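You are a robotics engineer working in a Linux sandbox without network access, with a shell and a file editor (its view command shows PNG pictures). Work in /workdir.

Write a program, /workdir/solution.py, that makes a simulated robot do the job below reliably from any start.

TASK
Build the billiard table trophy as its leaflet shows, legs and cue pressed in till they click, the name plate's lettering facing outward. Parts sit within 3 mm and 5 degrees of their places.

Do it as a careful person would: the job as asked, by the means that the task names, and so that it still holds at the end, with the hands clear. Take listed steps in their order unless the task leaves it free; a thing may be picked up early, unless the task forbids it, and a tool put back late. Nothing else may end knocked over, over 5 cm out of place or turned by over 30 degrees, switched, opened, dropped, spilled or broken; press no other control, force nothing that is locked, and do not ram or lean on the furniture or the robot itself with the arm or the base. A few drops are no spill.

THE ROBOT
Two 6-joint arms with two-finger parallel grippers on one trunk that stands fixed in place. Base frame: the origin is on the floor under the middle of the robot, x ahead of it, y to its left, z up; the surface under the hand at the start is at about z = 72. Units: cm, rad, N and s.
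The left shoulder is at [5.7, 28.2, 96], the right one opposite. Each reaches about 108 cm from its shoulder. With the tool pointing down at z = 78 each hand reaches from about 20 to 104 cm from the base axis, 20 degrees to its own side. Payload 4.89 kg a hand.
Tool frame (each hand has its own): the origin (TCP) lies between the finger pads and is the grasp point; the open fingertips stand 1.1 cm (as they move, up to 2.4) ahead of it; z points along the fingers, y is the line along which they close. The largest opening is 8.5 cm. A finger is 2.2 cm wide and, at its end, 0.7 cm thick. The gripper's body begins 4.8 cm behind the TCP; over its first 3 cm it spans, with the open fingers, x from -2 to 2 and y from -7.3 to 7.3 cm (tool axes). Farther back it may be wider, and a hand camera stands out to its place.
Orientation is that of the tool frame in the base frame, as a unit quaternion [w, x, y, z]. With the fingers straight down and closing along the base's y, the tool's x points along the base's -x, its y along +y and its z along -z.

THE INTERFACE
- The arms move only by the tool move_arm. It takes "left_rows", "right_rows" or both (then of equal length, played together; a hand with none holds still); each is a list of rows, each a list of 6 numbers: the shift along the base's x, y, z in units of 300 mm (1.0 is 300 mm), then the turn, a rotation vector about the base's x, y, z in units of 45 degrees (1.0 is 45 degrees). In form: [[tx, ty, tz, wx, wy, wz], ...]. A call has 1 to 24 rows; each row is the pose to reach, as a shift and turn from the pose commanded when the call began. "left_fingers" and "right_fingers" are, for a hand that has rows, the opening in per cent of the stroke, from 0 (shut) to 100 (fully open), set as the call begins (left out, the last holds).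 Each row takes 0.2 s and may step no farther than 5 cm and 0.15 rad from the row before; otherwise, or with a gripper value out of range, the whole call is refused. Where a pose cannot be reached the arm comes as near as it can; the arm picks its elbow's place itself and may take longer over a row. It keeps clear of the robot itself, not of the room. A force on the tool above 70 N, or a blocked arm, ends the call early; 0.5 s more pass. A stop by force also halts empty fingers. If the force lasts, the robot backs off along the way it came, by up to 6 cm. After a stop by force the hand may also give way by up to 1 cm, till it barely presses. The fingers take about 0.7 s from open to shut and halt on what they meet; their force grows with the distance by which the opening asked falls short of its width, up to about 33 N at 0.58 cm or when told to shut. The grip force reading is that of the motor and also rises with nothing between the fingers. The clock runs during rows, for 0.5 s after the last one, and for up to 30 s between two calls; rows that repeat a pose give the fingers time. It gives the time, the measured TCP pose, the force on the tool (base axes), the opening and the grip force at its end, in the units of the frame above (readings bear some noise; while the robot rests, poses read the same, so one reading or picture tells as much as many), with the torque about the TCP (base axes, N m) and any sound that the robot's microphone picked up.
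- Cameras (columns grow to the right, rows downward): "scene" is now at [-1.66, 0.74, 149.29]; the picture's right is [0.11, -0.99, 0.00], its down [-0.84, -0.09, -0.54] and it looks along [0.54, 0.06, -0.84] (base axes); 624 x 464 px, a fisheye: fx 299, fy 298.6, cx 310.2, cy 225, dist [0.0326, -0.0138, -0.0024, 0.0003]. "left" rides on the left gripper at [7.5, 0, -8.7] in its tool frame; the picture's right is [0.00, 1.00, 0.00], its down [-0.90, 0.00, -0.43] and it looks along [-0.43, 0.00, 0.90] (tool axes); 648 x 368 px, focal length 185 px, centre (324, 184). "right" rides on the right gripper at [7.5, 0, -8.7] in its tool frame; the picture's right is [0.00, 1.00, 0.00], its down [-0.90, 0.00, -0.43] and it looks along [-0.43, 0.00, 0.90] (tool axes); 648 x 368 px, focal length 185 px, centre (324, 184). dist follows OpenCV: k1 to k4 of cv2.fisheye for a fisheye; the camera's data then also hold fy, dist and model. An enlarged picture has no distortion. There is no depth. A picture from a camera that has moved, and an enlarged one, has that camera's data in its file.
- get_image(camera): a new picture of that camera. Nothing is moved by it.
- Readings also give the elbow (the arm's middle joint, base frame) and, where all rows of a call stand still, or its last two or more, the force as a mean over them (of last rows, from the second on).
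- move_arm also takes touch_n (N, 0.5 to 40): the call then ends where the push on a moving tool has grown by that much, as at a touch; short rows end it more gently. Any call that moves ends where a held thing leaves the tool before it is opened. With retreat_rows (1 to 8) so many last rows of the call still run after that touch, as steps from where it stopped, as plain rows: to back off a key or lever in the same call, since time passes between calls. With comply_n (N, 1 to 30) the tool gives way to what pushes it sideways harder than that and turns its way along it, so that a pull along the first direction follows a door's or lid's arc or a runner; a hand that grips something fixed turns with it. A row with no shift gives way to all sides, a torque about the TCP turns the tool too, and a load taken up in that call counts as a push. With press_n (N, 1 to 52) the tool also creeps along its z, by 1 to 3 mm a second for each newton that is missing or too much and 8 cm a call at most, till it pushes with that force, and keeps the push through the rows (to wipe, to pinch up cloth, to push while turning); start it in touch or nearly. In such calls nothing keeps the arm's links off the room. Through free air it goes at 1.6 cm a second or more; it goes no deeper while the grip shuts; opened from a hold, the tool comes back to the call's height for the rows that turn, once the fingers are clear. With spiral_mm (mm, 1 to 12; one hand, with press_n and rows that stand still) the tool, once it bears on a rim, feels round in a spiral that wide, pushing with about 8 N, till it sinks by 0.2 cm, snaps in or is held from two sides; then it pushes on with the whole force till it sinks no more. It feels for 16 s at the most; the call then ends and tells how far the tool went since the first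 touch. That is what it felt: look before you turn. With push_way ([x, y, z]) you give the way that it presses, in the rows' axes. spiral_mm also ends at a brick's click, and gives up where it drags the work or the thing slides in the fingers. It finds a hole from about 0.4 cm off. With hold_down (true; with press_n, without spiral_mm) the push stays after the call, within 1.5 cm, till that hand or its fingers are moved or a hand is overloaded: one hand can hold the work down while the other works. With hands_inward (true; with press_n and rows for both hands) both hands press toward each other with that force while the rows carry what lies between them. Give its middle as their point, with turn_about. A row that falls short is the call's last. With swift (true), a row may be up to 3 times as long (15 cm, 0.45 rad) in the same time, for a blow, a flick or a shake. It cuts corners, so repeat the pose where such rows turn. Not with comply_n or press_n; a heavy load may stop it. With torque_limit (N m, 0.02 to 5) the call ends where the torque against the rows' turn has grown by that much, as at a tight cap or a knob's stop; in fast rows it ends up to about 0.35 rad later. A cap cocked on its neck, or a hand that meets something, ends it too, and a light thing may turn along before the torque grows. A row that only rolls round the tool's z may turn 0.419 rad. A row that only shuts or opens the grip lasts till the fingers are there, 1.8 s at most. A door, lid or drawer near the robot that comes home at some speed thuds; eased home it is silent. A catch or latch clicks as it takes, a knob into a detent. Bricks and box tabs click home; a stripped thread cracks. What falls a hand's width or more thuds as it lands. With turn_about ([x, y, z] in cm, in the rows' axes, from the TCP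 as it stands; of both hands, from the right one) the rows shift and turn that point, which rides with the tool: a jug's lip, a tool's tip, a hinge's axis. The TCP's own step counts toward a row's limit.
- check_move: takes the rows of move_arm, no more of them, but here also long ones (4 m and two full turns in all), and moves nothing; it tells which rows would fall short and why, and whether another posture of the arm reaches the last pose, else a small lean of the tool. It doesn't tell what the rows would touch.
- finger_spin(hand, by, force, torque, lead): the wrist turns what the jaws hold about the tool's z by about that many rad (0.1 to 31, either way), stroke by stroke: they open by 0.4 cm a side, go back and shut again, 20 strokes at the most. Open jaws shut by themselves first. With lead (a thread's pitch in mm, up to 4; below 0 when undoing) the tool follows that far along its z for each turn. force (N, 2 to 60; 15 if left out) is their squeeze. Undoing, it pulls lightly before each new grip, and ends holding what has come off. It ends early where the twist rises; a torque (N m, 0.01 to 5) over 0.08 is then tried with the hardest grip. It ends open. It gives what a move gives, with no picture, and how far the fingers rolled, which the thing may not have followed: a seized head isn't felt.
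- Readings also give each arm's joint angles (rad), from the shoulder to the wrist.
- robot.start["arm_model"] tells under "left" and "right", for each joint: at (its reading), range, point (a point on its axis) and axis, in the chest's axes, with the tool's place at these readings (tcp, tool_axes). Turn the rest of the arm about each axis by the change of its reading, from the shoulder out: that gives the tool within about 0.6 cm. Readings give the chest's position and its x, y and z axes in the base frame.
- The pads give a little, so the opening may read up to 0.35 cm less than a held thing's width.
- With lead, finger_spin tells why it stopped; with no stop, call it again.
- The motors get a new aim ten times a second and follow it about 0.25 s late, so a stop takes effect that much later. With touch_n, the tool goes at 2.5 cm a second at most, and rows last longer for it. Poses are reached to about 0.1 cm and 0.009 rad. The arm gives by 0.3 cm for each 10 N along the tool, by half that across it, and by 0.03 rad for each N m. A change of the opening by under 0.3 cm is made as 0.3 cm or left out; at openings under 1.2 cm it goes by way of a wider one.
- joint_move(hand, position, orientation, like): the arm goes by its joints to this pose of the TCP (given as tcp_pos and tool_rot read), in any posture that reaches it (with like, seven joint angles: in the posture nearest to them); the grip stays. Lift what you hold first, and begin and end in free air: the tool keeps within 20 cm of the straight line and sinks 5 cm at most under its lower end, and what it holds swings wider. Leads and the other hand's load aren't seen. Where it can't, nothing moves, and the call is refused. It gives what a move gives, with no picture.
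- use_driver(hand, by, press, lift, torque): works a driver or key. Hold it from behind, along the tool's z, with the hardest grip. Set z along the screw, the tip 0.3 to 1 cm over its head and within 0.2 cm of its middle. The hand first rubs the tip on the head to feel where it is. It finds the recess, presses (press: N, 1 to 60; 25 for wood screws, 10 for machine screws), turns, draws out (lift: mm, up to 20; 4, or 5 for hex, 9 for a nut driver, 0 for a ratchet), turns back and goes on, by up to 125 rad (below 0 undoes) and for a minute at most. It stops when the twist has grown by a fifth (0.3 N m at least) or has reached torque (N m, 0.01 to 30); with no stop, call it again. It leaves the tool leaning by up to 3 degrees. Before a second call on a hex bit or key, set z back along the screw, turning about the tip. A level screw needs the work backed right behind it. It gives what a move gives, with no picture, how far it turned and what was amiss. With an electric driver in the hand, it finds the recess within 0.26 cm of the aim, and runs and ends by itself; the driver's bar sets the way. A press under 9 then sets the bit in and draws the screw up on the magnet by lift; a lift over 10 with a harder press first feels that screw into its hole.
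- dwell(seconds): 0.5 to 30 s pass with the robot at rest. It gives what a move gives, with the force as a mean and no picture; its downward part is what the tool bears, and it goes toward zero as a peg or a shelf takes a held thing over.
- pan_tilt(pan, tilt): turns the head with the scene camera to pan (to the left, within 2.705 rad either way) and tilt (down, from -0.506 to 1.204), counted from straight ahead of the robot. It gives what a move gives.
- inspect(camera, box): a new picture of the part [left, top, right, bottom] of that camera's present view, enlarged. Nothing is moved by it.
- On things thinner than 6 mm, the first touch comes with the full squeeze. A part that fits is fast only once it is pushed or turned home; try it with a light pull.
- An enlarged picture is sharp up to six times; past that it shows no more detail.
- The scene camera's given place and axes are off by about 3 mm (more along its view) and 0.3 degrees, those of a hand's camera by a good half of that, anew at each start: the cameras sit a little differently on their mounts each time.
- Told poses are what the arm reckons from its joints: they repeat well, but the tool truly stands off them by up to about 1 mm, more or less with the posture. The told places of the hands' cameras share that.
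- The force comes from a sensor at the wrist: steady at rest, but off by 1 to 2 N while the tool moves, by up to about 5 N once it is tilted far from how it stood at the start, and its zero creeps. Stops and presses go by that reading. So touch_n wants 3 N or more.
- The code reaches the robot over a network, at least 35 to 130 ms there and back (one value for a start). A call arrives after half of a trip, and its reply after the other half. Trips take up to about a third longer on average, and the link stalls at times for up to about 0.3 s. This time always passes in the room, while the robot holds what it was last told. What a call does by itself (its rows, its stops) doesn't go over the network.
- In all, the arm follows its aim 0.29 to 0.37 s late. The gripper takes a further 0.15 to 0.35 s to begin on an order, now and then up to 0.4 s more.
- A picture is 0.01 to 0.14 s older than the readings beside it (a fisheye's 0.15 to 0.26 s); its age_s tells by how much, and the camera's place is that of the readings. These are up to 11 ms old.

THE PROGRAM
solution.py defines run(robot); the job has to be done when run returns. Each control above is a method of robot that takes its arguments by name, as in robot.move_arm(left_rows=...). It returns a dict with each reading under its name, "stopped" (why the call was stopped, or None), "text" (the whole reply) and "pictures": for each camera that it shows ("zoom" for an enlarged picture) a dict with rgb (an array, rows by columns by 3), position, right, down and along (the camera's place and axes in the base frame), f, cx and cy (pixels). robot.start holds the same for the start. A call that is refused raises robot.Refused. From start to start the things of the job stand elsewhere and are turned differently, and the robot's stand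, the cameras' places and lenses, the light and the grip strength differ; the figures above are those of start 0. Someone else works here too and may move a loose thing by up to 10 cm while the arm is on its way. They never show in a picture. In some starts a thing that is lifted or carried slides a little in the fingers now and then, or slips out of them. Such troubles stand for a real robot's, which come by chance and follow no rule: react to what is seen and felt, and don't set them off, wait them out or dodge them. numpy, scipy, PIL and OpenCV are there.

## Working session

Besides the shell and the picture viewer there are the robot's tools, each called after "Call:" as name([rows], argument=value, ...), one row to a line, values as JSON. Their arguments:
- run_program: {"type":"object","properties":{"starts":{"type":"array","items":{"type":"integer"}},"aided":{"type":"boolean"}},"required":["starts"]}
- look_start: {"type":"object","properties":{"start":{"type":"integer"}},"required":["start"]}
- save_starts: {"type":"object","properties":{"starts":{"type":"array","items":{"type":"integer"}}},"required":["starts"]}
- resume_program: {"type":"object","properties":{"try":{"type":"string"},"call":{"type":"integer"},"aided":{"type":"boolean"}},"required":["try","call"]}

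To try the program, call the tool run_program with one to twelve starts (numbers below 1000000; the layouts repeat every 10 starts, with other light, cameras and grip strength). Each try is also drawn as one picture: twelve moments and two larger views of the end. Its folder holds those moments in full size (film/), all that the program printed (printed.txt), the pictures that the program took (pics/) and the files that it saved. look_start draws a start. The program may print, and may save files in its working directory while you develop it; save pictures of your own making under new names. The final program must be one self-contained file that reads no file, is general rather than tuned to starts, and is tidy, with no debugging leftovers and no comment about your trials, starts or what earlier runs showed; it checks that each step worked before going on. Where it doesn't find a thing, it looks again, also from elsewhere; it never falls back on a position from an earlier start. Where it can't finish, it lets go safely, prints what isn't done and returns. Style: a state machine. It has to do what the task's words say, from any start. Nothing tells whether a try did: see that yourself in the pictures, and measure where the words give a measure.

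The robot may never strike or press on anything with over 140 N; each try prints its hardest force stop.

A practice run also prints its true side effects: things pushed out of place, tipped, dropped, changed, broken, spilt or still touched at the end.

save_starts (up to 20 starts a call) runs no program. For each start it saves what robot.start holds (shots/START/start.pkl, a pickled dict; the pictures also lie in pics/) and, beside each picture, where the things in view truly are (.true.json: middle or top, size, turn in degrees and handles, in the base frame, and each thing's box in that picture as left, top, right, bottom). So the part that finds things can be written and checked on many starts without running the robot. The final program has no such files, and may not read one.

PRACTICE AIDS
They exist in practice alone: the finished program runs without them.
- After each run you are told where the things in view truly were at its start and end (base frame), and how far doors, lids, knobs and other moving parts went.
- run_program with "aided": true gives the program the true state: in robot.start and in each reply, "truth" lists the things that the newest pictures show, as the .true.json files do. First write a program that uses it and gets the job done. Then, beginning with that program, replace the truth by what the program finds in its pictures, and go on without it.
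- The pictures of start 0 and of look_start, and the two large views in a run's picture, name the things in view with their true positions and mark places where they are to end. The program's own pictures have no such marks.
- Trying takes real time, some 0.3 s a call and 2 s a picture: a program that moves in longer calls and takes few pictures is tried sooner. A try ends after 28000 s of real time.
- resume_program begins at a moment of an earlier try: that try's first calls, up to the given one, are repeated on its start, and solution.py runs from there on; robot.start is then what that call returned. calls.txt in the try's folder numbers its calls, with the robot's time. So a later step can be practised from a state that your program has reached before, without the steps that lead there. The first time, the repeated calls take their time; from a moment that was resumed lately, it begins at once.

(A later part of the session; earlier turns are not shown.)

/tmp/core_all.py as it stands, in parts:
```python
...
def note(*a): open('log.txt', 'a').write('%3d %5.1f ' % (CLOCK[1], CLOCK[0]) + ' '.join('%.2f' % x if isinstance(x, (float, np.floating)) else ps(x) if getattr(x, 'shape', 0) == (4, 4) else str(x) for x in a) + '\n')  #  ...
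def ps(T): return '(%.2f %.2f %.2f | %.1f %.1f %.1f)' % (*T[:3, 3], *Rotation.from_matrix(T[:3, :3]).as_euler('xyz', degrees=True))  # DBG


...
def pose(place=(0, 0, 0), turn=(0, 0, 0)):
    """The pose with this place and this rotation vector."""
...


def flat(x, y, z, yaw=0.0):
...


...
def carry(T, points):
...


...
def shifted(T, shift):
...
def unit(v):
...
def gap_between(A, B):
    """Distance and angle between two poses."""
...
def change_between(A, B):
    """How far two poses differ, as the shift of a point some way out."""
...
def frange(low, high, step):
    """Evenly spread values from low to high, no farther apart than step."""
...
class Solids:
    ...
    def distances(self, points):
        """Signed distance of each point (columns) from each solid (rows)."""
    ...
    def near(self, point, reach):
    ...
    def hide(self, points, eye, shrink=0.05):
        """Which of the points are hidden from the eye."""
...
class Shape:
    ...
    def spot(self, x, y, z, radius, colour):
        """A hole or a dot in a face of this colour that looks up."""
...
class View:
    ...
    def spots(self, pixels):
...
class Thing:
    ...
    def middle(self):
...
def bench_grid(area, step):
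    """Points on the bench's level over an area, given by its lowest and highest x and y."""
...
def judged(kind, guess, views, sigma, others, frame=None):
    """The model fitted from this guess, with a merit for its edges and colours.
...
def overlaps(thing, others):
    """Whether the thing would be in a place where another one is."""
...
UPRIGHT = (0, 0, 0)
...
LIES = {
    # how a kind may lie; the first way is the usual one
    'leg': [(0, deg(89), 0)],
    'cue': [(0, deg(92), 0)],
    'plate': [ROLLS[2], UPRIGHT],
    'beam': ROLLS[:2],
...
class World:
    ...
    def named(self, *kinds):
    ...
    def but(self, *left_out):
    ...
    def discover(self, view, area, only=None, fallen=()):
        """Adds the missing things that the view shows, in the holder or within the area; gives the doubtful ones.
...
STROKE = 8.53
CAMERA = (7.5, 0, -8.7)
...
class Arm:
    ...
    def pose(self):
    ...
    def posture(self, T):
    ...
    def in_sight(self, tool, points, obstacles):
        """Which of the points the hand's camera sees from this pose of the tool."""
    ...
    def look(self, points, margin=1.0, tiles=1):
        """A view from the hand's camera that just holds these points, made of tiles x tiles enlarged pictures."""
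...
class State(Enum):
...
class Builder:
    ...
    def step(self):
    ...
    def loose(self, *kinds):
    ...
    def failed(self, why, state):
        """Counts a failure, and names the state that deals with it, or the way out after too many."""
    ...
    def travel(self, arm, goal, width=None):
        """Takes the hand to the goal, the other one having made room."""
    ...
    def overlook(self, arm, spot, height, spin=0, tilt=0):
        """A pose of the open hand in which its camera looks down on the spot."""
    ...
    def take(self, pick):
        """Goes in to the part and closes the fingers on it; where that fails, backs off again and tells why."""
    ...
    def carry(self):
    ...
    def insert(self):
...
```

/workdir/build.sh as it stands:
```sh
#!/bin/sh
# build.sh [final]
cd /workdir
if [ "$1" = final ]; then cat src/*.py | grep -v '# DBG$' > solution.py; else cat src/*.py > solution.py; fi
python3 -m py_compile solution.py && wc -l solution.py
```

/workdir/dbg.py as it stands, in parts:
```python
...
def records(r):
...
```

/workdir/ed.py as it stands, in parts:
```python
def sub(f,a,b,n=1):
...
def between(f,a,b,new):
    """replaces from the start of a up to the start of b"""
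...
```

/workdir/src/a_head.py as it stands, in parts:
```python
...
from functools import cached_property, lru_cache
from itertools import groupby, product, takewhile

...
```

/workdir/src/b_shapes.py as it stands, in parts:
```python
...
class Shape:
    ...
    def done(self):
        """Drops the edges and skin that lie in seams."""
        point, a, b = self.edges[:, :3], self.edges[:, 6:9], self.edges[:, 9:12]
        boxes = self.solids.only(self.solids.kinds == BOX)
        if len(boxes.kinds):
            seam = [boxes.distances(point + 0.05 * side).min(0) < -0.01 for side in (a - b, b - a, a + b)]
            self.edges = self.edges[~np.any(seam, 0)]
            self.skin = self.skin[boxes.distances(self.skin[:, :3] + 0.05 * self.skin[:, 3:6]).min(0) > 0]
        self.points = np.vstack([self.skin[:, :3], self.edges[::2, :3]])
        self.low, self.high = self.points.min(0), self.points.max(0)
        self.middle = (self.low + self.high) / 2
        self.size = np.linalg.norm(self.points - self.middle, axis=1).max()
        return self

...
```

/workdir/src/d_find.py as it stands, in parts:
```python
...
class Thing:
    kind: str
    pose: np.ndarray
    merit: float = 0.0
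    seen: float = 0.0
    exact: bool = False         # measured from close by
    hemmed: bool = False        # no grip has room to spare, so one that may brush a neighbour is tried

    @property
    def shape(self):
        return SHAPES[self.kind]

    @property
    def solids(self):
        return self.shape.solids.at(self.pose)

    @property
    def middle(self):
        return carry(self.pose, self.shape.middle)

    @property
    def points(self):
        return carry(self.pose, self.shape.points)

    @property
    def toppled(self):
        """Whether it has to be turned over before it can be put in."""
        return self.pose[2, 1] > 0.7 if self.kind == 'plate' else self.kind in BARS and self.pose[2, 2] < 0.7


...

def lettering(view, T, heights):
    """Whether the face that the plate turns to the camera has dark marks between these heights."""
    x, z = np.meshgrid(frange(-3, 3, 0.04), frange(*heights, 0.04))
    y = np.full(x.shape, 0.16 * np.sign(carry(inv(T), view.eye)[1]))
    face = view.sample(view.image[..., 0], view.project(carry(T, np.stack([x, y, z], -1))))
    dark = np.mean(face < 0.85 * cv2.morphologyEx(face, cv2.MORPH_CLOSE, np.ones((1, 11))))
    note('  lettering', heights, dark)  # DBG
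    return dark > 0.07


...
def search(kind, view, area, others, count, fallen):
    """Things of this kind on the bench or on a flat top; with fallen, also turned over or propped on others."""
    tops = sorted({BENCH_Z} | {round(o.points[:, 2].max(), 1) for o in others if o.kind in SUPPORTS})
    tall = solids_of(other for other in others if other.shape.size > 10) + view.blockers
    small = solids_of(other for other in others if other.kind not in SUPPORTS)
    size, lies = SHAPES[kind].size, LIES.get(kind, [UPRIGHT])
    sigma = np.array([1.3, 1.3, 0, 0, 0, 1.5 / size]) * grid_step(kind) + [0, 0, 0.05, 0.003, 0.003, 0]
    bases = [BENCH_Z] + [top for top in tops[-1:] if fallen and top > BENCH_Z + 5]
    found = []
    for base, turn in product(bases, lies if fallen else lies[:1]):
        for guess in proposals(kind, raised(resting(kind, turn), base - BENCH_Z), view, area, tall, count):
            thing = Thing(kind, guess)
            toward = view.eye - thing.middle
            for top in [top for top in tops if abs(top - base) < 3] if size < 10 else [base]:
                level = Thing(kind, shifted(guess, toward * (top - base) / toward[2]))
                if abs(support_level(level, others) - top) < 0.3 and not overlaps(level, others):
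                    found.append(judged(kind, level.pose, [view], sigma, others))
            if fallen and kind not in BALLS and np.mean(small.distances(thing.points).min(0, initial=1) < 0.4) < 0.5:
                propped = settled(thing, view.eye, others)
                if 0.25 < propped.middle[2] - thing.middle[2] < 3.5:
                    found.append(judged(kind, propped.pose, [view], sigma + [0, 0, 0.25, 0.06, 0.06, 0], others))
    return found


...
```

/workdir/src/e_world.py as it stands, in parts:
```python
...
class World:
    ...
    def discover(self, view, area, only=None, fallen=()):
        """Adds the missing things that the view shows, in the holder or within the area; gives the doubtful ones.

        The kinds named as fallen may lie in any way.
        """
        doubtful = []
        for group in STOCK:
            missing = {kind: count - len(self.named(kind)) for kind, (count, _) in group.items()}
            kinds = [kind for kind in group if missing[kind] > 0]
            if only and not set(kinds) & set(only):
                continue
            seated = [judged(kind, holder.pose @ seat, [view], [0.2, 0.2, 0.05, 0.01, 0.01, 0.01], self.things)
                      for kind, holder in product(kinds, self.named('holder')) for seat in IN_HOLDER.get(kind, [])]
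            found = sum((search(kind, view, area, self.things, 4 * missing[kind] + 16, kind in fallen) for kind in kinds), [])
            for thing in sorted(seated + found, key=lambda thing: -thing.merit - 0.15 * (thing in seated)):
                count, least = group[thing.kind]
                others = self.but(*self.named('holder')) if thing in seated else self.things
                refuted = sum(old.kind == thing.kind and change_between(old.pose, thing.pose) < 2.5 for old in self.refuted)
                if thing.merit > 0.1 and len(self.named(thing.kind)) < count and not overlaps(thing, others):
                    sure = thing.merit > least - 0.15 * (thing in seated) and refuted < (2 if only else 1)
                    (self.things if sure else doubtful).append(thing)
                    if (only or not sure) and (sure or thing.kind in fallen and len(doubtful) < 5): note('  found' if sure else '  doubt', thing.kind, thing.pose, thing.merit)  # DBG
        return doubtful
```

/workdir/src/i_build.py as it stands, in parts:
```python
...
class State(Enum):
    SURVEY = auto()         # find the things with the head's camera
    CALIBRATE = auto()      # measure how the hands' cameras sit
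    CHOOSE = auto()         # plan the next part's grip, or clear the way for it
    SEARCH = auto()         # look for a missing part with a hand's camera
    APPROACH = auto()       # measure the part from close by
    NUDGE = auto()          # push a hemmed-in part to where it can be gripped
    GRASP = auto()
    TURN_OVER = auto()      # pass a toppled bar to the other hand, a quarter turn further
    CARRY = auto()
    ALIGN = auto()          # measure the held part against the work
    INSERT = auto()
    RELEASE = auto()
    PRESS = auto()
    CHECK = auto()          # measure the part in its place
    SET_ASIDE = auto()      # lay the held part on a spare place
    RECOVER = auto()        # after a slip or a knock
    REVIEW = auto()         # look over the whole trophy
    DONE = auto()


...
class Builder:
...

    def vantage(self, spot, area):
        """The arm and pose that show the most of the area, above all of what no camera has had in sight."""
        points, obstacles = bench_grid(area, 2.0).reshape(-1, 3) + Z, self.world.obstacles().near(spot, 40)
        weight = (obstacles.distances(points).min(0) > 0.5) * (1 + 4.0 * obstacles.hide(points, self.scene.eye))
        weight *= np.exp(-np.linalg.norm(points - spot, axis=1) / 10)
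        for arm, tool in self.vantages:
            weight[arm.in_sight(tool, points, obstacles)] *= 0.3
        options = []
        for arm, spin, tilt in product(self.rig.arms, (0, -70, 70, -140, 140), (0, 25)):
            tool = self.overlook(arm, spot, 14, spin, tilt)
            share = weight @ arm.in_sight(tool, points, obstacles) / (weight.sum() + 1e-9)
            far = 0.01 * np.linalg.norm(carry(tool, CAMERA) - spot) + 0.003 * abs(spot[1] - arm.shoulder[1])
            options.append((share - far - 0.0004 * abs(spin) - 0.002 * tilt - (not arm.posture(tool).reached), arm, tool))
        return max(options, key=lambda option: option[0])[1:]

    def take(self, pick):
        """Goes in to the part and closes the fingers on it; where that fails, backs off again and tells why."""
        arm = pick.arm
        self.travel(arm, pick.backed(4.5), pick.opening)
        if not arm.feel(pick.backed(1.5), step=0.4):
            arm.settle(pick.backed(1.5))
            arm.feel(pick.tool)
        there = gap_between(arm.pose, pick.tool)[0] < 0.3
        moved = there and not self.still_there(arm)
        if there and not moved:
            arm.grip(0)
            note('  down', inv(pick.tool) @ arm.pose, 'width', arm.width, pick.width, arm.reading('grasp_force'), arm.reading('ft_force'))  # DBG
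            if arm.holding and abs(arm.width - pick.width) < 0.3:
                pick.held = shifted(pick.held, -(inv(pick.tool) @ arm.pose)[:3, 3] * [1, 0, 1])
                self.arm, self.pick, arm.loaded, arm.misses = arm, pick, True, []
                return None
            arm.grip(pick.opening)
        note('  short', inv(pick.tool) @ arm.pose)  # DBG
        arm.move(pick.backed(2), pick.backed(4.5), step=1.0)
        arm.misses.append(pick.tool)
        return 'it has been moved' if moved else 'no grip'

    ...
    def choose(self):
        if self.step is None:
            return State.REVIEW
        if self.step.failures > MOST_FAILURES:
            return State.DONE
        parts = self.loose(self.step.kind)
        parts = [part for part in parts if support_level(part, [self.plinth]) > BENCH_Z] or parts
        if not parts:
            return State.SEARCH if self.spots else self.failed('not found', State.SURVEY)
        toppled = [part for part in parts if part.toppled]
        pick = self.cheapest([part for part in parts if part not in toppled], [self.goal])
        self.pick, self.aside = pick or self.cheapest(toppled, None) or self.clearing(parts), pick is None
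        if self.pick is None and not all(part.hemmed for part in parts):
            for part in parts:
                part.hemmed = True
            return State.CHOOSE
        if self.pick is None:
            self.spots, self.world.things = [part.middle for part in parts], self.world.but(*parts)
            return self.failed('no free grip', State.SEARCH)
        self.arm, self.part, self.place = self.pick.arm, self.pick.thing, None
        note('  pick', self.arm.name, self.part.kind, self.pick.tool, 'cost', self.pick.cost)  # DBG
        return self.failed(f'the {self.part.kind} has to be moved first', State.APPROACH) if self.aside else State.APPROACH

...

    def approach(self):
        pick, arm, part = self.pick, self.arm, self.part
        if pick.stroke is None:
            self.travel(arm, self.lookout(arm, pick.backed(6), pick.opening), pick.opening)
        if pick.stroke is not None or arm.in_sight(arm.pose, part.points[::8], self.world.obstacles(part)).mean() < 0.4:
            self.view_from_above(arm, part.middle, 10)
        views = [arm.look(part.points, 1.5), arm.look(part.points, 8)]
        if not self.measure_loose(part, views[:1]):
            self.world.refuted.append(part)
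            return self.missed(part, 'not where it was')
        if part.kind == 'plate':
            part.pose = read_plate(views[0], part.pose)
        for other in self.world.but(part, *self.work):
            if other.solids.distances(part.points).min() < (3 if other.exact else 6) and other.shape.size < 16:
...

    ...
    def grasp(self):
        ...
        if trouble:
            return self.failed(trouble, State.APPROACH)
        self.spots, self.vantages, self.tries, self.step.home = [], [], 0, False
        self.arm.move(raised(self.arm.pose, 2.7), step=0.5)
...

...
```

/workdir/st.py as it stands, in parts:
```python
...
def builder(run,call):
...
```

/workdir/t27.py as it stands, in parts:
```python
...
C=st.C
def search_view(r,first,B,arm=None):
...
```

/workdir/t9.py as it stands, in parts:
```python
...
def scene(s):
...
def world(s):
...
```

```bash
cd /workdir; cat > e8.py <<'E'
from ed import *
sub('d',"    hemmed: bool = False ","    doubted: bool = False       # it may lie otherwise than it seems from one side\n    hemmed: bool = False ")
sub('d',"def lettering(view, T, heights):",'''def lies_along(thing, leans):
    """Poses with the thing's long axis much as it is, either end ahead and in each way that the kind may lie."""
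    shape = thing.shape
    long = np.argmax(shape.high - shape.low)
    x, y, z = thing.pose[:3, long]
    for lean, end, turn in product(leans, (0, np.pi), LIES.get(thing.kind, [UPRIGHT])):
        lying = pose(turn=turn)
        lying = flat(0, 0, 0, end - np.arctan2(lying[1, long], lying[0, long])) @ lying @ pose(-shape.middle)
        yield flat(*thing.middle, np.arctan2(y, x)) @ pose(turn=(0, lean - np.arctan2(z, np.hypot(x, y)), 0)) @ lying


def studied(thing, views, others):
    """The thing as views from several sides show it, whichever way up it lies and however it leans."""
    fits = [judged(thing.kind, thing.pose, views, [0.3, 0.3, 0.3, 0.02, 0.02, 0.03], others)]
    for leans, slack in (((0, -0.35, 0.35), 0.9), ((0,), 0.6), ((), 0.4)):
        fits.sort(key=lambda fit: -fit.merit)
        guesses = [fit.pose for fit in fits[:4]] + list(lies_along(fits[0] if slack < 0.9 else thing, leans))
        fits += [judged(thing.kind, guess, views, slack * np.array([1, 1, 1, 0.12, 0.12, 0.08]), others) for guess in guesses]
    note('  studied', np.array(sorted(f.merit for f in fits)[::-1][:12]))  # DBG
    return max(fits, key=lambda fit: fit.merit * (1.1 if change_between(fit.pose, thing.pose) < 1 else 1))


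def lettering(view, T, heights):''')
sub('d',"thing.middle[2] < 3.5:","thing.middle[2] < max(3.5, 0.6 * size):")
sub('e',"""                    sure = thing.merit > least - 0.15 * (thing in seated) and refuted < (2 if only else 1)
""","""                    thing.doubted = thing.kind in fallen and thing not in seated
                    sure = thing.merit > least - 0.15 * (thing in seated) - 0.1 * thing.doubted and refuted < (2 if only else 1)
""")
sub('i',"    APPROACH = auto()  ","    STUDY = auto()          # look from two sides at a part that may have fallen\n    APPROACH = auto()  ")
between('i',"    def vantage(self, spot, area):","    def take(self, pick):",'''    def outlooks(self, spot):
        """The arms and poses for a look at the spot, each with a small cost."""
        for arm, spin, tilt in product(self.rig.arms, (0, -70, 70, -140, 140), (0, 25)):
            tool = self.overlook(arm, spot, 14, spin, tilt)
            far = 0.01 * np.linalg.norm(carry(tool, CAMERA) - spot) + 0.003 * abs(spot[1] - arm.shoulder[1])
            yield arm, tool, far + 0.0004 * abs(spin) + 0.002 * tilt + (not arm.posture(tool).reached)

    def vantage(self, spot, area):
        """The arm and pose that show the most of the area, above all of what no camera has had in sight."""
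        points, obstacles = bench_grid(area, 2.0).reshape(-1, 3) + Z, self.world.obstacles().near(spot, 40)
        weight = (obstacles.distances(points).min(0) > 0.5) * (1 + 4.0 * obstacles.hide(points, self.scene.eye))
        weight *= np.exp(-np.linalg.norm(points - spot, axis=1) / 10)
        for arm, tool in self.vantages:
            weight[arm.in_sight(tool, points, obstacles)] *= 0.3
        weight /= weight.sum() + 1e-9
        options = [(weight @ arm.in_sight(tool, points, obstacles) - cost, arm, tool) for arm, tool, cost in self.outlooks(spot)]
        return max(options, key=lambda option: option[0])[1:]

    def two_sides(self, thing):
        """An arm, and two of its poses that show the thing well from different sides."""
        points, obstacles = thing.points[::4], self.world.obstacles(thing).near(thing.middle, 40)
        looks = [(arm, tool, arm.in_sight(tool, points, obstacles).mean() - cost, unit(carry(tool, CAMERA) - thing.middle))
                 for arm, tool, cost in self.outlooks(thing.middle)]
        options = [(worth + more + min(np.linalg.norm(sight - second_sight), 0.6), arm, (tool, second))
                   for (arm, tool, worth, sight), (other, second, more, second_sight) in combinations(looks, 2) if other is arm]
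        return max(options, key=lambda option: option[0])[1:]

''')
sub('a',"import groupby","import combinations, groupby")
sub('i',"""        parts = self.loose(self.step.kind)
""","""        for thing in self.loose():
            if thing.doubted:
                self.part = thing
                return State.STUDY
        parts = self.loose(self.step.kind)
""")
sub('i',"    def approach(self):",'''    def study(self):
        part, views = self.part, []
        self.arm, tools = self.two_sides(part)
        for tool in tools:
            self.travel(self.arm, tool, STROKE)
            views.append(self.arm.look(part.points, 4))
        found = studied(part, views, self.world.but(part))
        note('  study', part.kind, found.pose, found.merit, 'moved', found.middle - part.middle, gap_between(found.pose, part.pose)[1])  # DBG
        if found.merit < 0.35 or overlaps(found, self.world.but(part, *self.world.named('holder'))):
            self.world.things.remove(part)
            self.world.refuted.append(part)
            self.spots.insert(0, part.middle)
            return State.SEARCH
        part.pose, part.exact, part.doubted = found.pose, True, False
        return State.CHOOSE

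    def approach(self):''')
sub('i',"""            return self.failed(trouble, State.APPROACH)
""","""            return self.failed(trouble, State.STUDY)
""")
E
python e8.py; ./build.sh; cat > t31.py <<'E'
"""two-view study of the propped rail"""
from t27 import *
C.note=lambda *a: print('   ',*[C.ps(x) if getattr(x,'shape',0)==(4,4) else round(x,2) if isinstance(x,float) else x for x in a])
r='023'
B=st.builder(r,482); R=records(r)
part=[t for t in B.world.things if t.kind=='long rail' and t.pose[2,3]>75][0]; others=B.world.but(part)
def V(call): 
    rec=[x for x in R if x['views'][0][0]==call][0]; return views(r,rec)[0]
sv=search_view(r,474,B,0)
for name,vs,p in [('s+517',[sv,V(516)],part.pose),('flat',[sv,V(516)],C.flat(60,14,74.6,0)),('flat2',[sv,V(516)],C.flat(61,15,74.6,3.2)@C.pose(turn=(1.57,0,0))),('flat3',[sv,V(516)],C.flat(58,15.5,74,0.1))]:
    t0=time.time(); f=C.studied(C.Thing(part.kind,p),vs,others); print(name,C.ps(f.pose),f.merit,time.time()-t0)
t0=time.time(); arm,tools=B.two_sides(part); print(arm.name,[C.ps(T) for T in tools],time.time()-t0)
B.world.things.remove(part); B.world.discover(sv,np.array([58.4,14.5])+[[-13],[13]],{'long rail'},{'long rail'})
E
python t31.py
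```

```text
2413 solution.py
      studied [0.77 0.77 0.77 0.77 0.77 0.77 0.77 0.77 0.77 0.54 0.53 0.53]
s+517 (59.16 14.83 76.15 | 0.0 32.0 179.6) 0.7714474136159264 5.276899576187134
      studied [0.77 0.75 0.51 0.5  0.5  0.5  0.5  0.5  0.49 0.49 0.43 0.43]
flat (59.16 14.83 76.15 | 0.0 32.0 179.6) 0.7709424750850796 4.786022186279297
      studied [0.77 0.77 0.77 0.77 0.77 0.76 0.53 0.53 0.53 0.51 0.5  0.49]
flat2 (59.16 14.83 76.15 | 0.0 32.0 179.6) 0.7705027542175877 4.45750093460083
      studied [0.58 0.58 0.58 0.58 0.58 0.57 0.51 0.51 0.5  0.47 0.46 0.45]
flat3 (57.63 14.84 75.20 | 0.1 31.8 179.6) 0.5774097137417291 4.461050510406494
left ['(61.35 14.14 89.72 | 180.0 0.0 165.8)', '(58.25 16.26 89.72 | 180.0 0.0 -54.2)'] 0.09923291206359863
      found long rail (58.17 14.07 75.71 | -117.3 -32.4 -0.4) 0.56
```

```bash
cd /workdir; cat > e9.py <<'E'
from ed import *
between('d',"def lies_along(thing, leans):","def lettering(view, T, heights):",'''def lies_along(thing, leans):
    """Poses with the thing's long axis much as it is, either end ahead and in each way that the kind may lie."""
    x, y, z = thing.pose[:3, thing.shape.long]
    for lean, end, turn in product(leans, (0, np.pi), LIES.get(thing.kind, [UPRIGHT])):
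        ahead, left, _ = pose(turn=turn)[:3, thing.shape.long]
        lying = flat(0, 0, 0, end - np.arctan2(left, ahead)) @ pose(turn=turn) @ pose(-thing.shape.middle)
        yield flat(*thing.middle, np.arctan2(y, x)) @ pose(turn=(0, lean - np.arctan2(z, np.hypot(x, y)), 0)) @ lying


def studied(thing, views, others):
    """The thing as views from several sides show it, whichever way up it lies and however it leans."""
    def best_of(guesses, slack):
        sigma = slack * np.array([1, 1, 1, 0.12, 0.12, 0.08])
        return max((judged(thing.kind, guess, views, sigma, others) for guess in guesses), key=lambda fit: fit.merit)

    found = best_of([thing.pose, *lies_along(thing, (0, -0.35, 0.35))], 0.9)
    found = best_of([found.pose, *lies_along(found, [0])], 0.6)
    found = best_of([shifted(found.pose, way * found.pose[:3, thing.shape.long]) for way in frange(-1.8, 1.8, 0.9)], 0.4)
    plain = best_of([thing.pose], 0.3)
    note('  studied', plain.merit, found.merit)  # DBG
    return found if found.merit > 1.1 * plain.merit else plain


''')
sub('b',"        self.middle = (self.low + self.high) / 2\n","        self.middle, self.long = (self.low + self.high) / 2, np.argmax(self.high - self.low)\n")
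E
python e9.py; ./build.sh; python t31.py; cat faults/drop.py resume.py; grep -n -A14 "FAULT \['name" runs/023_start30/log.txt | cut -c1-200; grep -n -B12 -A30 "arm was stopped" runs/023_start30/log.txt | cut -c1-200
```

```text
2414 solution.py
      studied 0.46 0.77
s+517 (59.16 14.83 76.15 | 0.0 32.0 179.6) 0.7701317014582261 5.244962930679321
      studied 0.05 0.77
flat (59.16 14.83 76.15 | 0.0 32.0 179.6) 0.7709424750850796 4.626673936843872
      studied 0.04 0.77
flat2 (59.16 14.83 76.15 | 0.0 32.0 179.6) 0.7702315607934751 4.326117277145386
      studied 0.02 0.77
flat3 (59.16 14.83 76.15 | 0.0 32.0 179.6) 0.7707292060043792 4.494279861450195
left ['(61.35 14.14 89.72 | 180.0 0.0 165.8)', '(58.25 16.26 89.72 | 180.0 0.0 -54.2)'] 0.10219168663024902
      found long rail (58.17 14.07 75.71 | -117.3 -32.4 -0.4) 0.56
# practice only: lets go of parts in awkward poses.  _args[2:] = stepname,x,y,z,yaw,roll,pitch ...  (x,y in the plinth's frame if P is put before x)
def _install(B,specs):
    queue=[s.split(',') for s in specs]
    def wrap(name):
        real=getattr(B,name)
        def state():
            q=next((q for q in queue if q[0]==B.step.name.replace(' ','_')),None)
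            if q is None: return real()
            queue.remove(q); arm,part=B.arm,B.part
            rel=q[1].startswith('P'); x,y,z,yaw,roll,pitch=[float(v.lstrip('P')) for v in q[1:]]
            now=arm.pose@B.pick.held
            ways=[]
            for flip in (0,np.pi):
                R=flat(0,0,0,deg(yaw)+flip-yaw_of(now))@pose(turn=turn_of(now))
                T=pose(turn=deg(pitch)*R[:3,:3]@Y*(abs(R[2,1])<.7)+deg(pitch)*R[:3,:3]@Z*(abs(R[2,1])>=.7))@R@pose(turn=(deg(roll),0,0))@pose(-part.shape.middle)
                P=carry(B.plinth.pose,(x,y,0)) if rel else np.array([x,y,0])
                T=pose((P[0],P[1],BENCH_Z+z))@T
                ways.append(T@inv(B.pick.held))
            tool=min(ways,key=lambda T:abs(arm.posture(T).spin)+max(0,arm.posture(T).stretch-78))
            B.travel(arm,tool); note('  FAULT',q,arm.pose@B.pick.held)
            arm.grip(min(arm.width+2.5,STROKE))
        setattr(B,name,state)
    wrap('carry'); wrap('turn_over')
_install(B,_args[2:])
import glob,os
_run,_call=open('/workdir/resume.txt').read().split()[:2]
_d=glob.glob('/workdir/runs/%s*'%_run)[0]
_S=pickle.load(open('%s/state%s.pkl'%(_d,_call),'rb'))
_f=_d+'/start.pkl'
if not os.path.exists(_f): _f='/workdir/shots/%s/start.pkl'%_d.split('start')[-1]
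robot.start=pickle.load(open(_f,'rb'))
CLOCK[1]=int(_call); B=Builder(robot)
B.world.area=_S['area']
B.world.things=[]
for _k,_p,_m,_e in _S['things']: B.world.things.append(Thing(_k,_p,_m,1.0,_e))
for _s,_i in zip(B.steps,_S['parts']): _s.part=None if _i is None else B.world.things[_i]
for _a,_e in zip(B.rig.arms,_S['errors']): _a.camera_error,_a.calibrated=_e,True
B.scene=__import__("types").SimpleNamespace(eye=np.array([-1.,0,149])); B.scene_error=_S['scene']; B.arm=B.rig.arms[0]; KEEP[0]=1
B.rig.order('dwell',seconds=0.5)
_args=open('/workdir/resume.txt').read().split()[2:]
if _args:
    _n=B.steps.index(B.step)+int(_args[0]); _choose=B.choose
    B.choose=lambda B=B,_n=_n,_choose=_choose: State.DONE if B.step is not None and B.steps.index(B.step)>=_n else _choose()
if len(_args)>1: exec(open('/workdir/faults/%s.py'%_args[1]).read(),globals(),locals())
B.run(State.CHOOSE)
497-1087 1744.7   work q 0.79 moved (0.01 0.03 -0.02 | -0.2 0.1 0.2)
498-1087 1744.7   placed (0.03 0.03 -0.08 | -0.2 0.2 -0.0) merit 0.72 [ 0.03 -0.03 -0.08]
499-1087 1744.7 == CHOOSE name plate
500-1087 1744.7   pick left plate (79.90 32.43 75.51 | 179.9 12.4 179.9) cost 3.17
501-1087 1744.7 == APPROACH 
502-1091 1750.7   near plate (79.84 32.44 72.11 | 0.4 0.1 -89.8) merit 0.72 moved [ 0.    0.01 -0.17] free 0.73 [-0.01  0.   -0.04]
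503-1091 1750.7   lettering (2.5, 3.5) 0.14
504-1091 1750.7   pick (79.90 32.44 75.34 | 179.9 12.4 -179.9) cost 3.17 open 8.53 None
505-1091 1750.7 == GRASP 
506-1095 1757.5   there 0.75 0.58 [0.03 0.   0.2 ]
507-1096 1759.9   down (0.04 0.03 0.02 | 0.3 0.1 -0.1) width 7.99 8.00 25.50 [-0.1, -0.7, 0.4]
508-1097 1762.1 == CARRY 
509:1100 1771.7 !! the arm was stopped on its way
510-1100 1771.7 == RECOVER 
511-1102 1775.1 == CARRY 
512-1103 1775.1   held 0 [0.79 0.83 0.82] (-0.09 0.03 -0.15 | -0.1 0.8 0.4)
513-1103 1775.1   place (63.05 10.53 76.22 | 180.0 12.6 -178.7) drop 0 cost 0.09
514-1104 1781.2 == ALIGN 
515-1105 1781.2   held 1 [0.84 0.92 0.92] (0.05 -0.03 -0.11 | -0.2 -1.3 -0.1)
516-1106 1781.2   work q 0.85 moved (0.05 0.00 0.01 | 0.2 -0.1 -0.1)
517-1111 1788.6   aligned [-0.04 -0.01  1.87 -0.03 -0.01  1.87]
518-1111 1788.6 == INSERT 
519-1112 1791.6   insert 4.00 left 0.00 [ 0.03 -0.   -0.    0.01 -0.    0.  ] [0.1, -0.7, 0.9]
520-1113 1791.6   held 2 [0.5  0.5  0.72] (0.16 0.00 0.41 | 0.0 14.9 0.1)
521-1114 1791.6   work q 0.82 moved (0.04 0.03 0.00 | 0.2 0.1 0.1)
522-1114 1791.6   gauged [-0.62  0.04 -0.3  -0.66  0.04 -0.27]
523-1114 1791.6 == RELEASE 
524-1116 1796.1 == CHECK 
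525-1119 1797.3   work q 0.81 moved (-0.03 -0.00 -0.03 | -0.4 -0.1 -0.1)
526-1119 1797.3   placed (0.00 -0.03 -0.11 | -0.0 0.1 -0.1) merit 0.75 [-0.02 -0.   -0.11 -0.03 -0.   -0.12]
527-1119 1797.3   lettering (2.5, 3.5) 0.17
528-1119 1797.3 == CHOOSE 
529-1119 1797.3 == REVIEW 
530-1124 1799.4   work q 0.71 moved (-0.05 -0.04 0.04 | -0.0 0.1 -0.1)
531-1124 1799.4   review rear left leg 0.00 0.00 [0. 0. 0.]
532-1124 1799.4   review rear right leg 0.00 0.00 [0. 0. 0.]
533-1124 1799.4   review front left leg 0.40 0.37 [-0.08 -0.07 -0.06]
534-1124 1799.4   review front right leg 0.32 0.25 [-0.05  0.03 -0.02]
535-1124 1799.4   review rear beam 0.00 0.00 [0. 0. 0. 0. 0. 0.]
536-1124 1799.4   review front beam 0.48 0.26 [ 0.07 -0.06 -0.09  0.09 -0.06 -0.08]
537-1124 1799.4   review left slate 0.48 0.33 [-0.03  0.07  0.02 -0.03 -0.06  0.07]
538-1124 1799.4   review right slate 0.40 0.21 [ 0.06 -0.03 -0.06  0.06  0.02 -0.03]
539-1124 1799.4   review middle slate 0.79 0.44 [ 0.   -0.09 -0.03 -0.    0.1  -0.04]
```

```bash
cd /workdir; grep -n "^ *1098\|^ *1099\|^ *1100\|^ *1101" runs/023_start30/calls.txt | cut -c1-400; cat resume.txt; python dbg.py 023 1113:plate 1105:plate
```

```text
1098:1098 1767.8 s move_arm
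1099:1099 1769.4 s move_arm
1100:1100 1771.7 s move_arm
1101:1101 1773.3 s dwell
021_start30 342 9 drop left_rail,50,-8,3.8,20,62,0 right_rail,52,0,3.8,-20,62,0 rear_rail,P-4,-11,5.5,0,0,0 front_rail,P0,1,13,70,0,0 white_ball,P3,3,12,0,0,0 red_ball,55,-10,7,0,0,0 cue,52,0,9,0,20,0 name_plate,52,10,4,30,55,0
```

View /tmp/m.png

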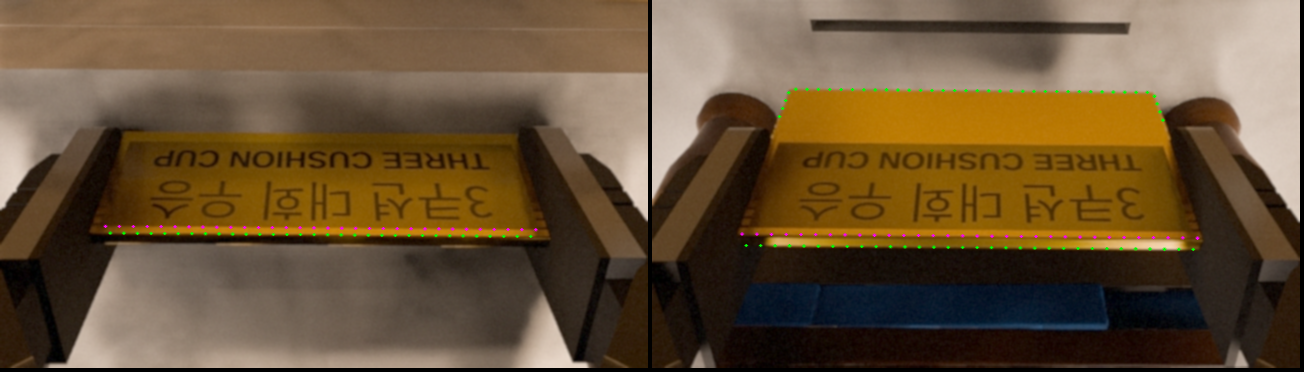

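```bash
cd /workdir; pgrep -af t26; cat /tmp/r0.txt /tmp/r1.txt | cut -c1-200; grep -c STUDY solution.py
```

```text
016_start1 70s lost [] new []
016_start4 61s lost [] new []
017_start6 67s lost [] new []
017_start8 66s lost [] new []
018_start6 62s lost [] new []
018_start9 53s lost [] new []
020_start10 62s lost [('whl', (75, 29), 32)] new [('leg', (64, 44), 40), ('whl', (57, 19), 55)]
020_start14 61s lost [] new []
020_start16 64s lost [] new []
020_start18 51s lost [] new []
021_start20 49s lost [] new [('leg', (65, 43), 71)]
021_start22 60s lost [] new []
021_start24 47s lost [('nut', (92, 2), 62), ('yel', (86, 23), 57)] new [('ple', (85, 22), 80), ('yel', (91, 2), 80)]
010_start0 61s lost [('yed', (61, 47), 78)] new []
012_start3 67s lost [] new []
016_start0 64s lost [] new []
016_start2 69s lost [] new []
017_start7 63s lost [] new []
018_start5 54s lost [] new []
018_start7 71s lost [] new []
020_start13 66s lost [] new []
020_start15 49s lost [] new []
3
```

```bash
cd /workdir; ./build.sh; echo "021_start30 342 9 drop left_rail,48,-8,8.5,20,85,0 right_rail,50,-2,8.5,-20,-85,0 rear_rail,P-4,-11,5.5,0,0,0 front_rail,48,-6,8.5,80,-85,0 cue,52,0,9,0,20,0 name_plate,46,-4,6,30,55,0" > resume.txt; ls runs/021_start30/state342.pkl
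```

```text
2414 solution.py
runs/021_start30/state342.pkl
```

Call:
resume_program(try="021_start30", call=342)

```text
start 30: the program ran to its end; ended at 1725 s after 618 calls; force stops 0; side effects: none; picture: runs/024_start30/film.png
truly, at the start (base frame, cm): marble trophy plinth middle [69.5, 10.7, 73.3], turned -89.0 degrees; pinned trophy beam middle [50.9, -12.8, 73.9], turned 172.0 degrees; end slate middle [85.8, 18.6, 72.4], turned -85.0 degrees; short cushion rail middle [89.7, -15.3, 72.7], turned -171.0 degrees; long cushion rail middle [83.2, -15.6, 72.7], turned -84.0 degrees; pinned trophy beam middle [51.3, -0.5, 73.9], turned 47.0 degrees; end slate middle [85.1, -0.7, 72.4], turned -91.0 degrees; short cushion rail middle [65.1, -10.2, 72.7], turned -162.0 degrees; long cushion rail middle [75.2, -16.2, 72.7], turned -108.0 degrees; middle slate middle [85.0, 9.7, 72.4], turned -90.0 degrees; white trophy ball middle [56.3, 18.4, 73.1], turned 32.0 degrees; red trophy ball middle [87.3, 47.1, 73.1], turned -170.0 degrees; yellow trophy ball middle [75.9, 29.5, 74.9], turned -114.0 degrees; brass name plate middle [79.8, 32.5, 74.3], turned -90.0 degrees; turned trophy leg middle [64.4, 42.7, 73.1], turned 62.0 degrees; turned trophy leg middle [49.3, 32.4, 73.1], turned 145.0 degrees
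truly, at the end (base frame, cm): marble trophy plinth middle [69.5, 10.7, 73.3], turned -89.0 degrees; pinned trophy beam middle [66.5, 10.6, 80.5], turned -89.0 degrees; end slate middle [70.8, 16.7, 80.6], turned 91.0 degrees; short cushion rail middle [71.1, 2.7, 81.8], turned -89.0 degrees; long cushion rail middle [66.7, 10.7, 81.8], turned 91.0 degrees; pinned trophy beam middle [75.3, 10.8, 80.5], turned 91.0 degrees; end slate middle [71.0, 4.7, 80.6], turned -89.0 degrees; short cushion rail middle [70.8, 18.7, 81.8], turned 91.0 degrees; long cushion rail middle [75.1, 10.8, 81.8], turned -89.0 degrees; middle slate middle [70.9, 10.7, 80.6], turned -88.0 degrees; white trophy ball middle [72.2, 15.7, 81.9], turned 121.0 degrees; red trophy ball middle [70.9, 10.7, 81.9], turned 40.0 degrees; yellow trophy ball middle [69.6, 5.6, 81.9], turned -21.0 degrees; brass name plate middle [48.3, -6.6, 72.1], turned -130.0 degrees; turned trophy leg middle [66.6, 4.0, 76.5], turned 169.0 degrees; turned trophy leg middle [75.2, 17.4, 76.5], turned 173.0 degrees
left rail: the arm was stopped on its way
right rail: the arm was stopped on its way
rear rail: it moved in the fingers
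rear rail: slipped out of the fingers
rear rail: it has slid in the fingers
rear rail: cannot be put in as it is held
front rail: it moved in the fingers
front rail: slipped out of the fingers
front rail: the long rail has to be moved first
cue: it moved in the fingers
cue: slipped out of the fingers
name plate: it moved in the fingers
name plate: slipped out of the fingers
name plate: no grip
name plate: no grip
name plate: no grip
name plate: it has been moved
name plate: the plate has to be moved first
name plate: no grip
name plate: the plate has to be moved first
name plate: no grip
name plate: it has been moved
name plate: the plate has to be moved first
name plate: no grip
name plate: it has been moved
name plate: the plate has to be moved first
name plate: not where it was
name plate: it has been moved
name plate: the plate has to be moved first
name plate: not where it was
Not done: name plate
```

```bash
cd /workdir; grep -v "== CHOOSE\|doubt\|work q\|aligned\|== INSERT\|== RELEASE\|== CHECK\|== ALIGN\|insert\|gauged\|push " runs/024_start30/log.txt | cut -c1-175 | awk '/name plate/||/ plate /{p=1} !p' | head -150
```

```text
343 580.7   pick left short rail (64.97 -10.16 74.70 | -180.0 -0.0 -72.1) cost 0.73
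343 580.7 == APPROACH 
346 585.4   near short rail (64.87 -10.29 72.02 | -0.0 -0.0 -71.6) merit 0.72 moved [ 0.09 -0.07 -0.  ] free 0.72 [-0.  0. -0.]
346 585.4   pick (65.06 -10.22 74.70 | 180.0 -0.0 -71.6) cost 0.73 open 2.86 None
346 585.4 == GRASP 
353 595.5   there 0.83 1.00 [-0.01 -0.   -0.01]
354 597.0   down (0.00 -0.04 -0.07 | 0.2 0.2 0.4) width 2.01 1.96 25.50 [0.6, -0.4, 0.7]
355 599.2 == CARRY 
357 606.6     STOP stopped in row 2 (left hand): the arm was blocked (forearm on something outside); the commanded pose is now th
357 606.6 !! the arm was stopped on its way
357 606.6 == RECOVER 
359 610.0 == CARRY 
360 610.0   held 0 [0.59 0.58 0.56] (-0.10 -0.02 -0.03 | 0.0 0.4 -0.4)
360 610.0   place (70.67 18.67 83.77 | 179.9 0.1 -179.5) drop 0 cost 0.02
362 614.8   held 0 [0.8 0.8 0.8] (0.01 0.02 0.03 | -0.4 -0.0 0.3)
370 624.8   held 0 [0.77 0.77 0.77] (-0.03 0.03 0.04 | -0.2 0.0 -0.0)
376 631.3   placed (-0.01 -0.01 0.09 | 0.2 -0.7 0.1) merit 0.83 [0.01 0.02 0.03 0.01 0.01 0.15]
376 631.3   pick right short rail (89.67 -15.35 74.71 | 180.0 0.1 98.1) cost 0.83
376 631.3 == APPROACH 
380 642.7   near short rail (89.49 -15.28 72.01 | -0.0 0.2 -81.7) merit 0.79 moved [ 0.01  0.11 -0.01] free 0.80 [-0.01  0.03  0.07]
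380 642.7   pick (89.69 -15.25 74.70 | -180.0 -0.2 98.3) cost 0.85 open 2.86 None
380 642.7 == GRASP 
387 652.7   there 0.72 1.00 [ 0.01 -0.    0.01]
388 654.4   down (-0.01 0.01 0.04 | 0.2 0.3 -0.2) width 2.01 1.96 25.70 [-0.8, -0.5, -0.1]
389 656.6 == CARRY 
392 669.5     STOP stopped in row 2 (right hand): the arm was blocked (forearm on something outside); the commanded pose is now t
392 669.5 !! the arm was stopped on its way
392 669.5 == RECOVER 
394 672.9 == CARRY 
395 672.9   held 0 [0.76 0.76 0.76] (-0.09 0.01 0.02 | 0.0 0.0 -0.1)
395 672.9   place (70.90 2.65 83.70 | 179.9 -0.1 -179.2) drop 0 cost 0.06
398 682.1   held 0 [0.82 0.82 0.82] (0.05 0.05 -0.02 | 0.0 0.1 0.0)
405 691.0   held 0 [0.8 0.8 0.8] (0.03 -0.01 0.02 | -0.0 0.1 0.0)
411 697.5   placed (-0.00 0.01 0.04 | -0.1 0.5 -0.5) merit 0.80 [-0.    0.05  0.07 -0.   -0.03 -0.  ]
411 697.5   pick right long rail (75.14 -16.43 74.86 | -180.0 -12.1 72.5) cost 0.98
411 697.5 == APPROACH 
414 702.5   near long rail (75.38 -16.24 71.99 | 0.0 -0.2 72.5) merit 0.89 moved [-0.03 -0.02  0.01] free 0.89 [-0.   -0.01  0.02]
414 702.5   pick (75.11 -16.45 74.87 | -180.0 -12.2 72.5) cost 0.98 open 3.06 None
414 702.5 == GRASP 
418 709.1   there 0.88 0.77 [-0.    0.    0.02]
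419 710.6   down (0.01 -0.02 0.05 | -0.0 0.1 -0.2) width 2.21 2.16 25.70 [0.8, -0.5, 1.1]
420 712.8 == CARRY 
420 712.8   route 3 top 92.55 lack 1.25 (58.63 14.44 79.64 | 180.0 -12.2 -180.0)
423 724.3   FAULT ['rear_rail', 'P-4', '-11', '5.5', '0', '0', '0'] (58.35 14.74 76.94 | -0.2 0.1 180.0)
424 725.9 !! it moved in the fingers
424 725.9 == RECOVER 
426 729.3 !! slipped out of the fingers
426 729.3 == SEARCH 
426 729.3   vantage [58.34 14.47 72.  ] left (60.27 13.96 86.00 | 180.0 0.0 165.4)
438 740.6   found long rail (62.80 15.80 75.96 | -90.1 -3.7 179.8) 0.44
438 740.6 == STUDY 
442 762.7   studied 0.16 0.52
442 762.7   study long rail (60.74 14.89 77.22 | 1.5 32.6 179.8) 0.52 moved [-2.42 -0.39  2.05] 1.69
442 762.7   pick left long rail (59.30 14.77 79.48 | -178.5 32.6 179.8) cost 0.46
442 762.7 == APPROACH 
445 771.8   near long rail (60.70 14.91 77.23 | 1.5 32.5 179.9) merit 0.65 moved [-0.05  0.02  0.02] free 0.65 [-0.05  0.02  0.09]
445 771.8   near white ball (56.26 18.42 73.11 | 0.0 0.0 2.0) merit 0.74 moved [-0.    0.09 -0.01]
445 771.8   pick (59.25 14.79 79.50 | -178.5 32.5 179.9) cost 0.49 open 3.06 None
445 771.8 == GRASP 
449 778.2   there 0.76 0.84 [-0.04 -0.01 -0.02]
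450 779.8   down (-0.02 0.00 0.00 | 0.0 0.3 0.1) width 2.21 2.16 25.90 [1.0, -0.8, 1.0]
451 782.0 == CARRY 
452 782.0   held 0 [0.72 0.72 0.73] (0.02 -0.01 0.03 | -0.4 0.2 -0.1)
452 782.0   place (75.09 10.70 83.78 | -179.5 0.1 91.0) drop 0 cost 0.20
455 789.0   held 0 [0.71 0.71 0.71] (0.04 0.06 -0.03 | 0.1 0.0 -0.0)
464 800.0   held 2 [0.49 0.62 0.72] (0.03 0.03 -0.12 | -0.7 6.2 0.1)
467 802.3   held 0 [0.73 0.73 0.73] (0.00 -0.03 0.01 | -0.2 0.1 0.0)
476 812.1   held 2 [0.46 0.46 0.69] (0.02 0.01 -0.07 | -2.0 6.4 0.1)
479 814.2   held 0 [0.69 0.7  0.7 ] (-0.03 0.00 -0.00 | -0.3 0.2 0.0)
480 814.2 !! it has slid in the fingers
480 814.2 == CARRY 
481 814.2   held 0 [0.7 0.7 0.7] (-0.00 0.00 0.00 | -0.2 -0.0 0.0)
481 814.2 !! cannot be put in as it is held
481 814.2 == SET_ASIDE 
486 830.2 == SEARCH 
486 830.2   vantage [43.1   4.92 72.  ] left (44.83 3.91 86.00 | 180.0 0.0 149.8)
496 832.8   found long rail (43.26 6.86 71.95 | -0.0 -0.1 90.7) 0.83
496 832.8 == STUDY 
500 846.1   studied 0.88 0.88
500 846.1   study long rail (43.28 6.86 71.90 | -1.0 -0.1 90.7) 0.88 moved [ 0.01 -0.01 -0.05] 0.02
500 846.1   pick left long rail (43.03 6.85 74.71 | 179.0 -0.1 90.7) cost 0.56
500 846.1 == APPROACH 
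503 852.7   near long rail (43.28 6.86 71.98 | -0.9 -0.3 90.6) merit 0.94 moved [ 0.   -0.    0.08] free 0.94 [-0.01  0.01  0.03]
503 852.7   pick (43.04 6.84 74.72 | 179.1 -0.3 90.6) cost 0.56 open 3.06 None
503 852.7 == GRASP 
507 859.0   there 0.94 0.84 [ 0.   -0.02  0.01]
508 860.8   down (0.01 -0.04 -0.02 | 0.0 0.3 -0.0) width 2.21 2.16 26.20 [0.9, -0.1, 0.3]
509 863.0 == CARRY 
510 863.0   held 0 [0.93 0.93 0.93] (-0.02 0.05 -0.04 | -0.2 -0.3 -0.1)
510 863.0   place (75.07 10.71 83.72 | -179.5 -0.4 90.7) drop 0 cost 0.20
512 868.4   held 0 [0.82 0.82 0.82] (0.00 0.04 -0.00 | 0.2 -0.0 0.1)
520 878.3   held 0 [0.93 0.93 0.93] (0.03 -0.03 0.02 | -0.0 -0.0 0.0)
526 885.2   placed (-0.02 -0.02 0.03 | -0.8 -0.2 0.1) merit 0.93 [ 0.02 -0.02 -0.   -0.   -0.02  0.06]
526 885.2   pick right long rail (83.19 -15.66 74.68 | -180.0 0.0 96.1) cost 0.34
526 885.2 == APPROACH 
530 895.8   near long rail (83.37 -15.60 71.99 | 0.0 -0.2 95.9) merit 0.83 moved [-0.02  0.03  0.02] free 0.84 [ 0.   -0.    0.03]
530 895.8   pick (83.17 -15.63 74.70 | -180.0 -0.2 95.9) cost 0.34 open 3.06 None
530 895.8 == GRASP 
534 902.2   there 0.83 0.84 [-0.   -0.02  0.01]
535 903.7   down (0.04 -0.01 0.05 | -0.0 -0.0 0.0) width 2.21 2.16 25.60 [-0.7, 0.0, 0.3]
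536 906.0 == CARRY 
538 916.5   FAULT ['front_rail', '48', '-6', '8.5', '80', '-85', '0'] (47.29 -5.83 80.67 | -84.8 -0.5 -100.1)
539 918.0 !! it moved in the fingers
539 918.0 == RECOVER 
541 921.5 !! slipped out of the fingers
541 921.5 == SEARCH 
541 921.5   vantage [47.98 -5.95 72.  ] left (49.58 -7.15 86.00 | 180.0 0.0 143.3)
552 932.6   found long rail (44.54 -12.53 72.80 | 90.2 0.0 -104.1) 0.39
552 932.6 == STUDY 
557 955.4   studied 0.68 0.68
557 955.4   study long rail (44.58 -12.54 73.01 | 90.9 0.0 -103.8) 0.68 moved [ 0.04 -0.02  0.21] 0.01
557 955.4   pick right long rail (42.91 -16.25 74.82 | 179.1 -0.0 76.2) cost 0.23
557 955.4 !! the long rail has to be moved first
557 955.4 == APPROACH 
560 960.9   near long rail (44.61 -12.53 72.92 | 90.9 0.1 -103.8) merit 0.65 moved [ 0.03  0.01 -0.09] free 0.65 [-0.    0.01 -0.04]
560 960.9   pick (42.95 -16.24 74.72 | 179.1 -0.1 76.2) cost 0.23 open 2.30 None
560 960.9 == GRASP 
564 967.2   there 0.52 0.86 [-0.01 -0.04 -0.02]
565 968.8   down (-0.00 -0.01 -0.02 | -0.2 0.2 -0.0) width 1.39 1.40 26.20 [-0.7, -0.6, 0.6]
566 971.0 == TURN_OVER 
567 971.0   held 0 [0.73 0.63 0.68] (-0.01 -0.01 0.02 | -3.3 -0.2 0.2)
567 971.0   handover (45.91 0.91 81.09 | -131.7 -0.3 -30.1) (50.70 1.21 81.40 | 135.0 0.0 -30.0) 0.00
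571 984.4   held 0 [0.66 0.66 0.66] (-0.04 0.01 -0.02 | -0.3 -0.3 -0.1)
576 997.7   there 0.90 0.70 [-0.04  0.05 -0.03]
577 999.2   down (0.02 0.01 0.04 | 0.5 -0.2 -0.0) width 2.24 2.16 26.10 [1.3, 0.5, 1.2]
581 1010.7 == CARRY 
582 1010.7   held 0 [0.88 0.89 0.89] (-0.06 0.01 0.00 | 0.4 -0.0 -0.0)
582 1010.7   place (66.73 10.68 83.70 | -180.0 -0.1 90.8) drop 0 cost 0.19
585 1022.1   held 0 [0.85 0.85 0.85] (-0.04 0.08 0.03 | 0.3 0.1 0.0)
593 1031.8   held 0 [0.88 0.88 0.88] (0.02 0.01 -0.03 | 0.2 0.1 -0.1)
599 1038.3   placed (-0.04 -0.06 -0.04 | -0.5 0.2 -0.0) merit 0.94 [-0.06  0.03 -0.01 -0.06  0.03 -0.07]
599 1038.3   pick left white ball (56.26 18.42 74.98 | 180.0 0.0 90.0) cost 3.65
599 1038.3 == APPROACH 
602 1047.2   near white ball (56.30 18.40 73.11 | 0.0 0.0 2.3) merit 0.85 moved [ 0.03 -0.02 -0.  ]
602 1047.2   pick (56.30 18.40 74.98 | 180.0 0.0 90.0) cost 3.66 open 3.10 None
602 1047.2 == GRASP 
609 1060.9   there 0.59 1.00 [-0.01  0.   -0.01]
610 1062.4   down (0.06 0.00 0.04 | -0.0 0.0 0.0) width 2.21 2.20 25.40 [0.4, -0.9, 0.4]
611 1064.6 == CARRY 
612 1064.6   held 0 [0.66 0.66 0.67] (0.02 0.02 0.01 | -0.0 0.0 -0.0)
612 1064.6   place (72.19 15.41 83.78 | -180.0 0.0 -179.2) drop 0.55 cost 3.66
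615 1071.8   held 0 [0.66 0.66 0.66] (-0.07 0.01 -0.05 | -0.0 -0.0 0.0)
623 1081.0   held 0 [0.61 0.61 0.61] (0.01 -0.02 0.01 | 0.0 0.0 0.0)
629 1087.4   placed (0.02 0.01 0.00 | -0.0 0.0 0.0) merit 0.87 [ 0.01 -0.02  0.  ]
629 1087.4   pick left red ball (87.68 47.02 74.95 | 180.0 12.0 -45.0) cost 1.46
629 1087.4 == APPROACH 
633 1095.7   near red ball (87.33 47.02 73.08 | -0.0 -0.0 -1.2) merit 0.81 moved [-0.17 -0.17  0.  ]
633 1095.7   pick (87.54 46.90 74.95 | 180.0 12.0 -30.0) cost 1.51 open 3.10 None
633 1095.7 == GRASP 
639 1105.0   there 0.61 1.00 [0.02 0.02 0.01]
```

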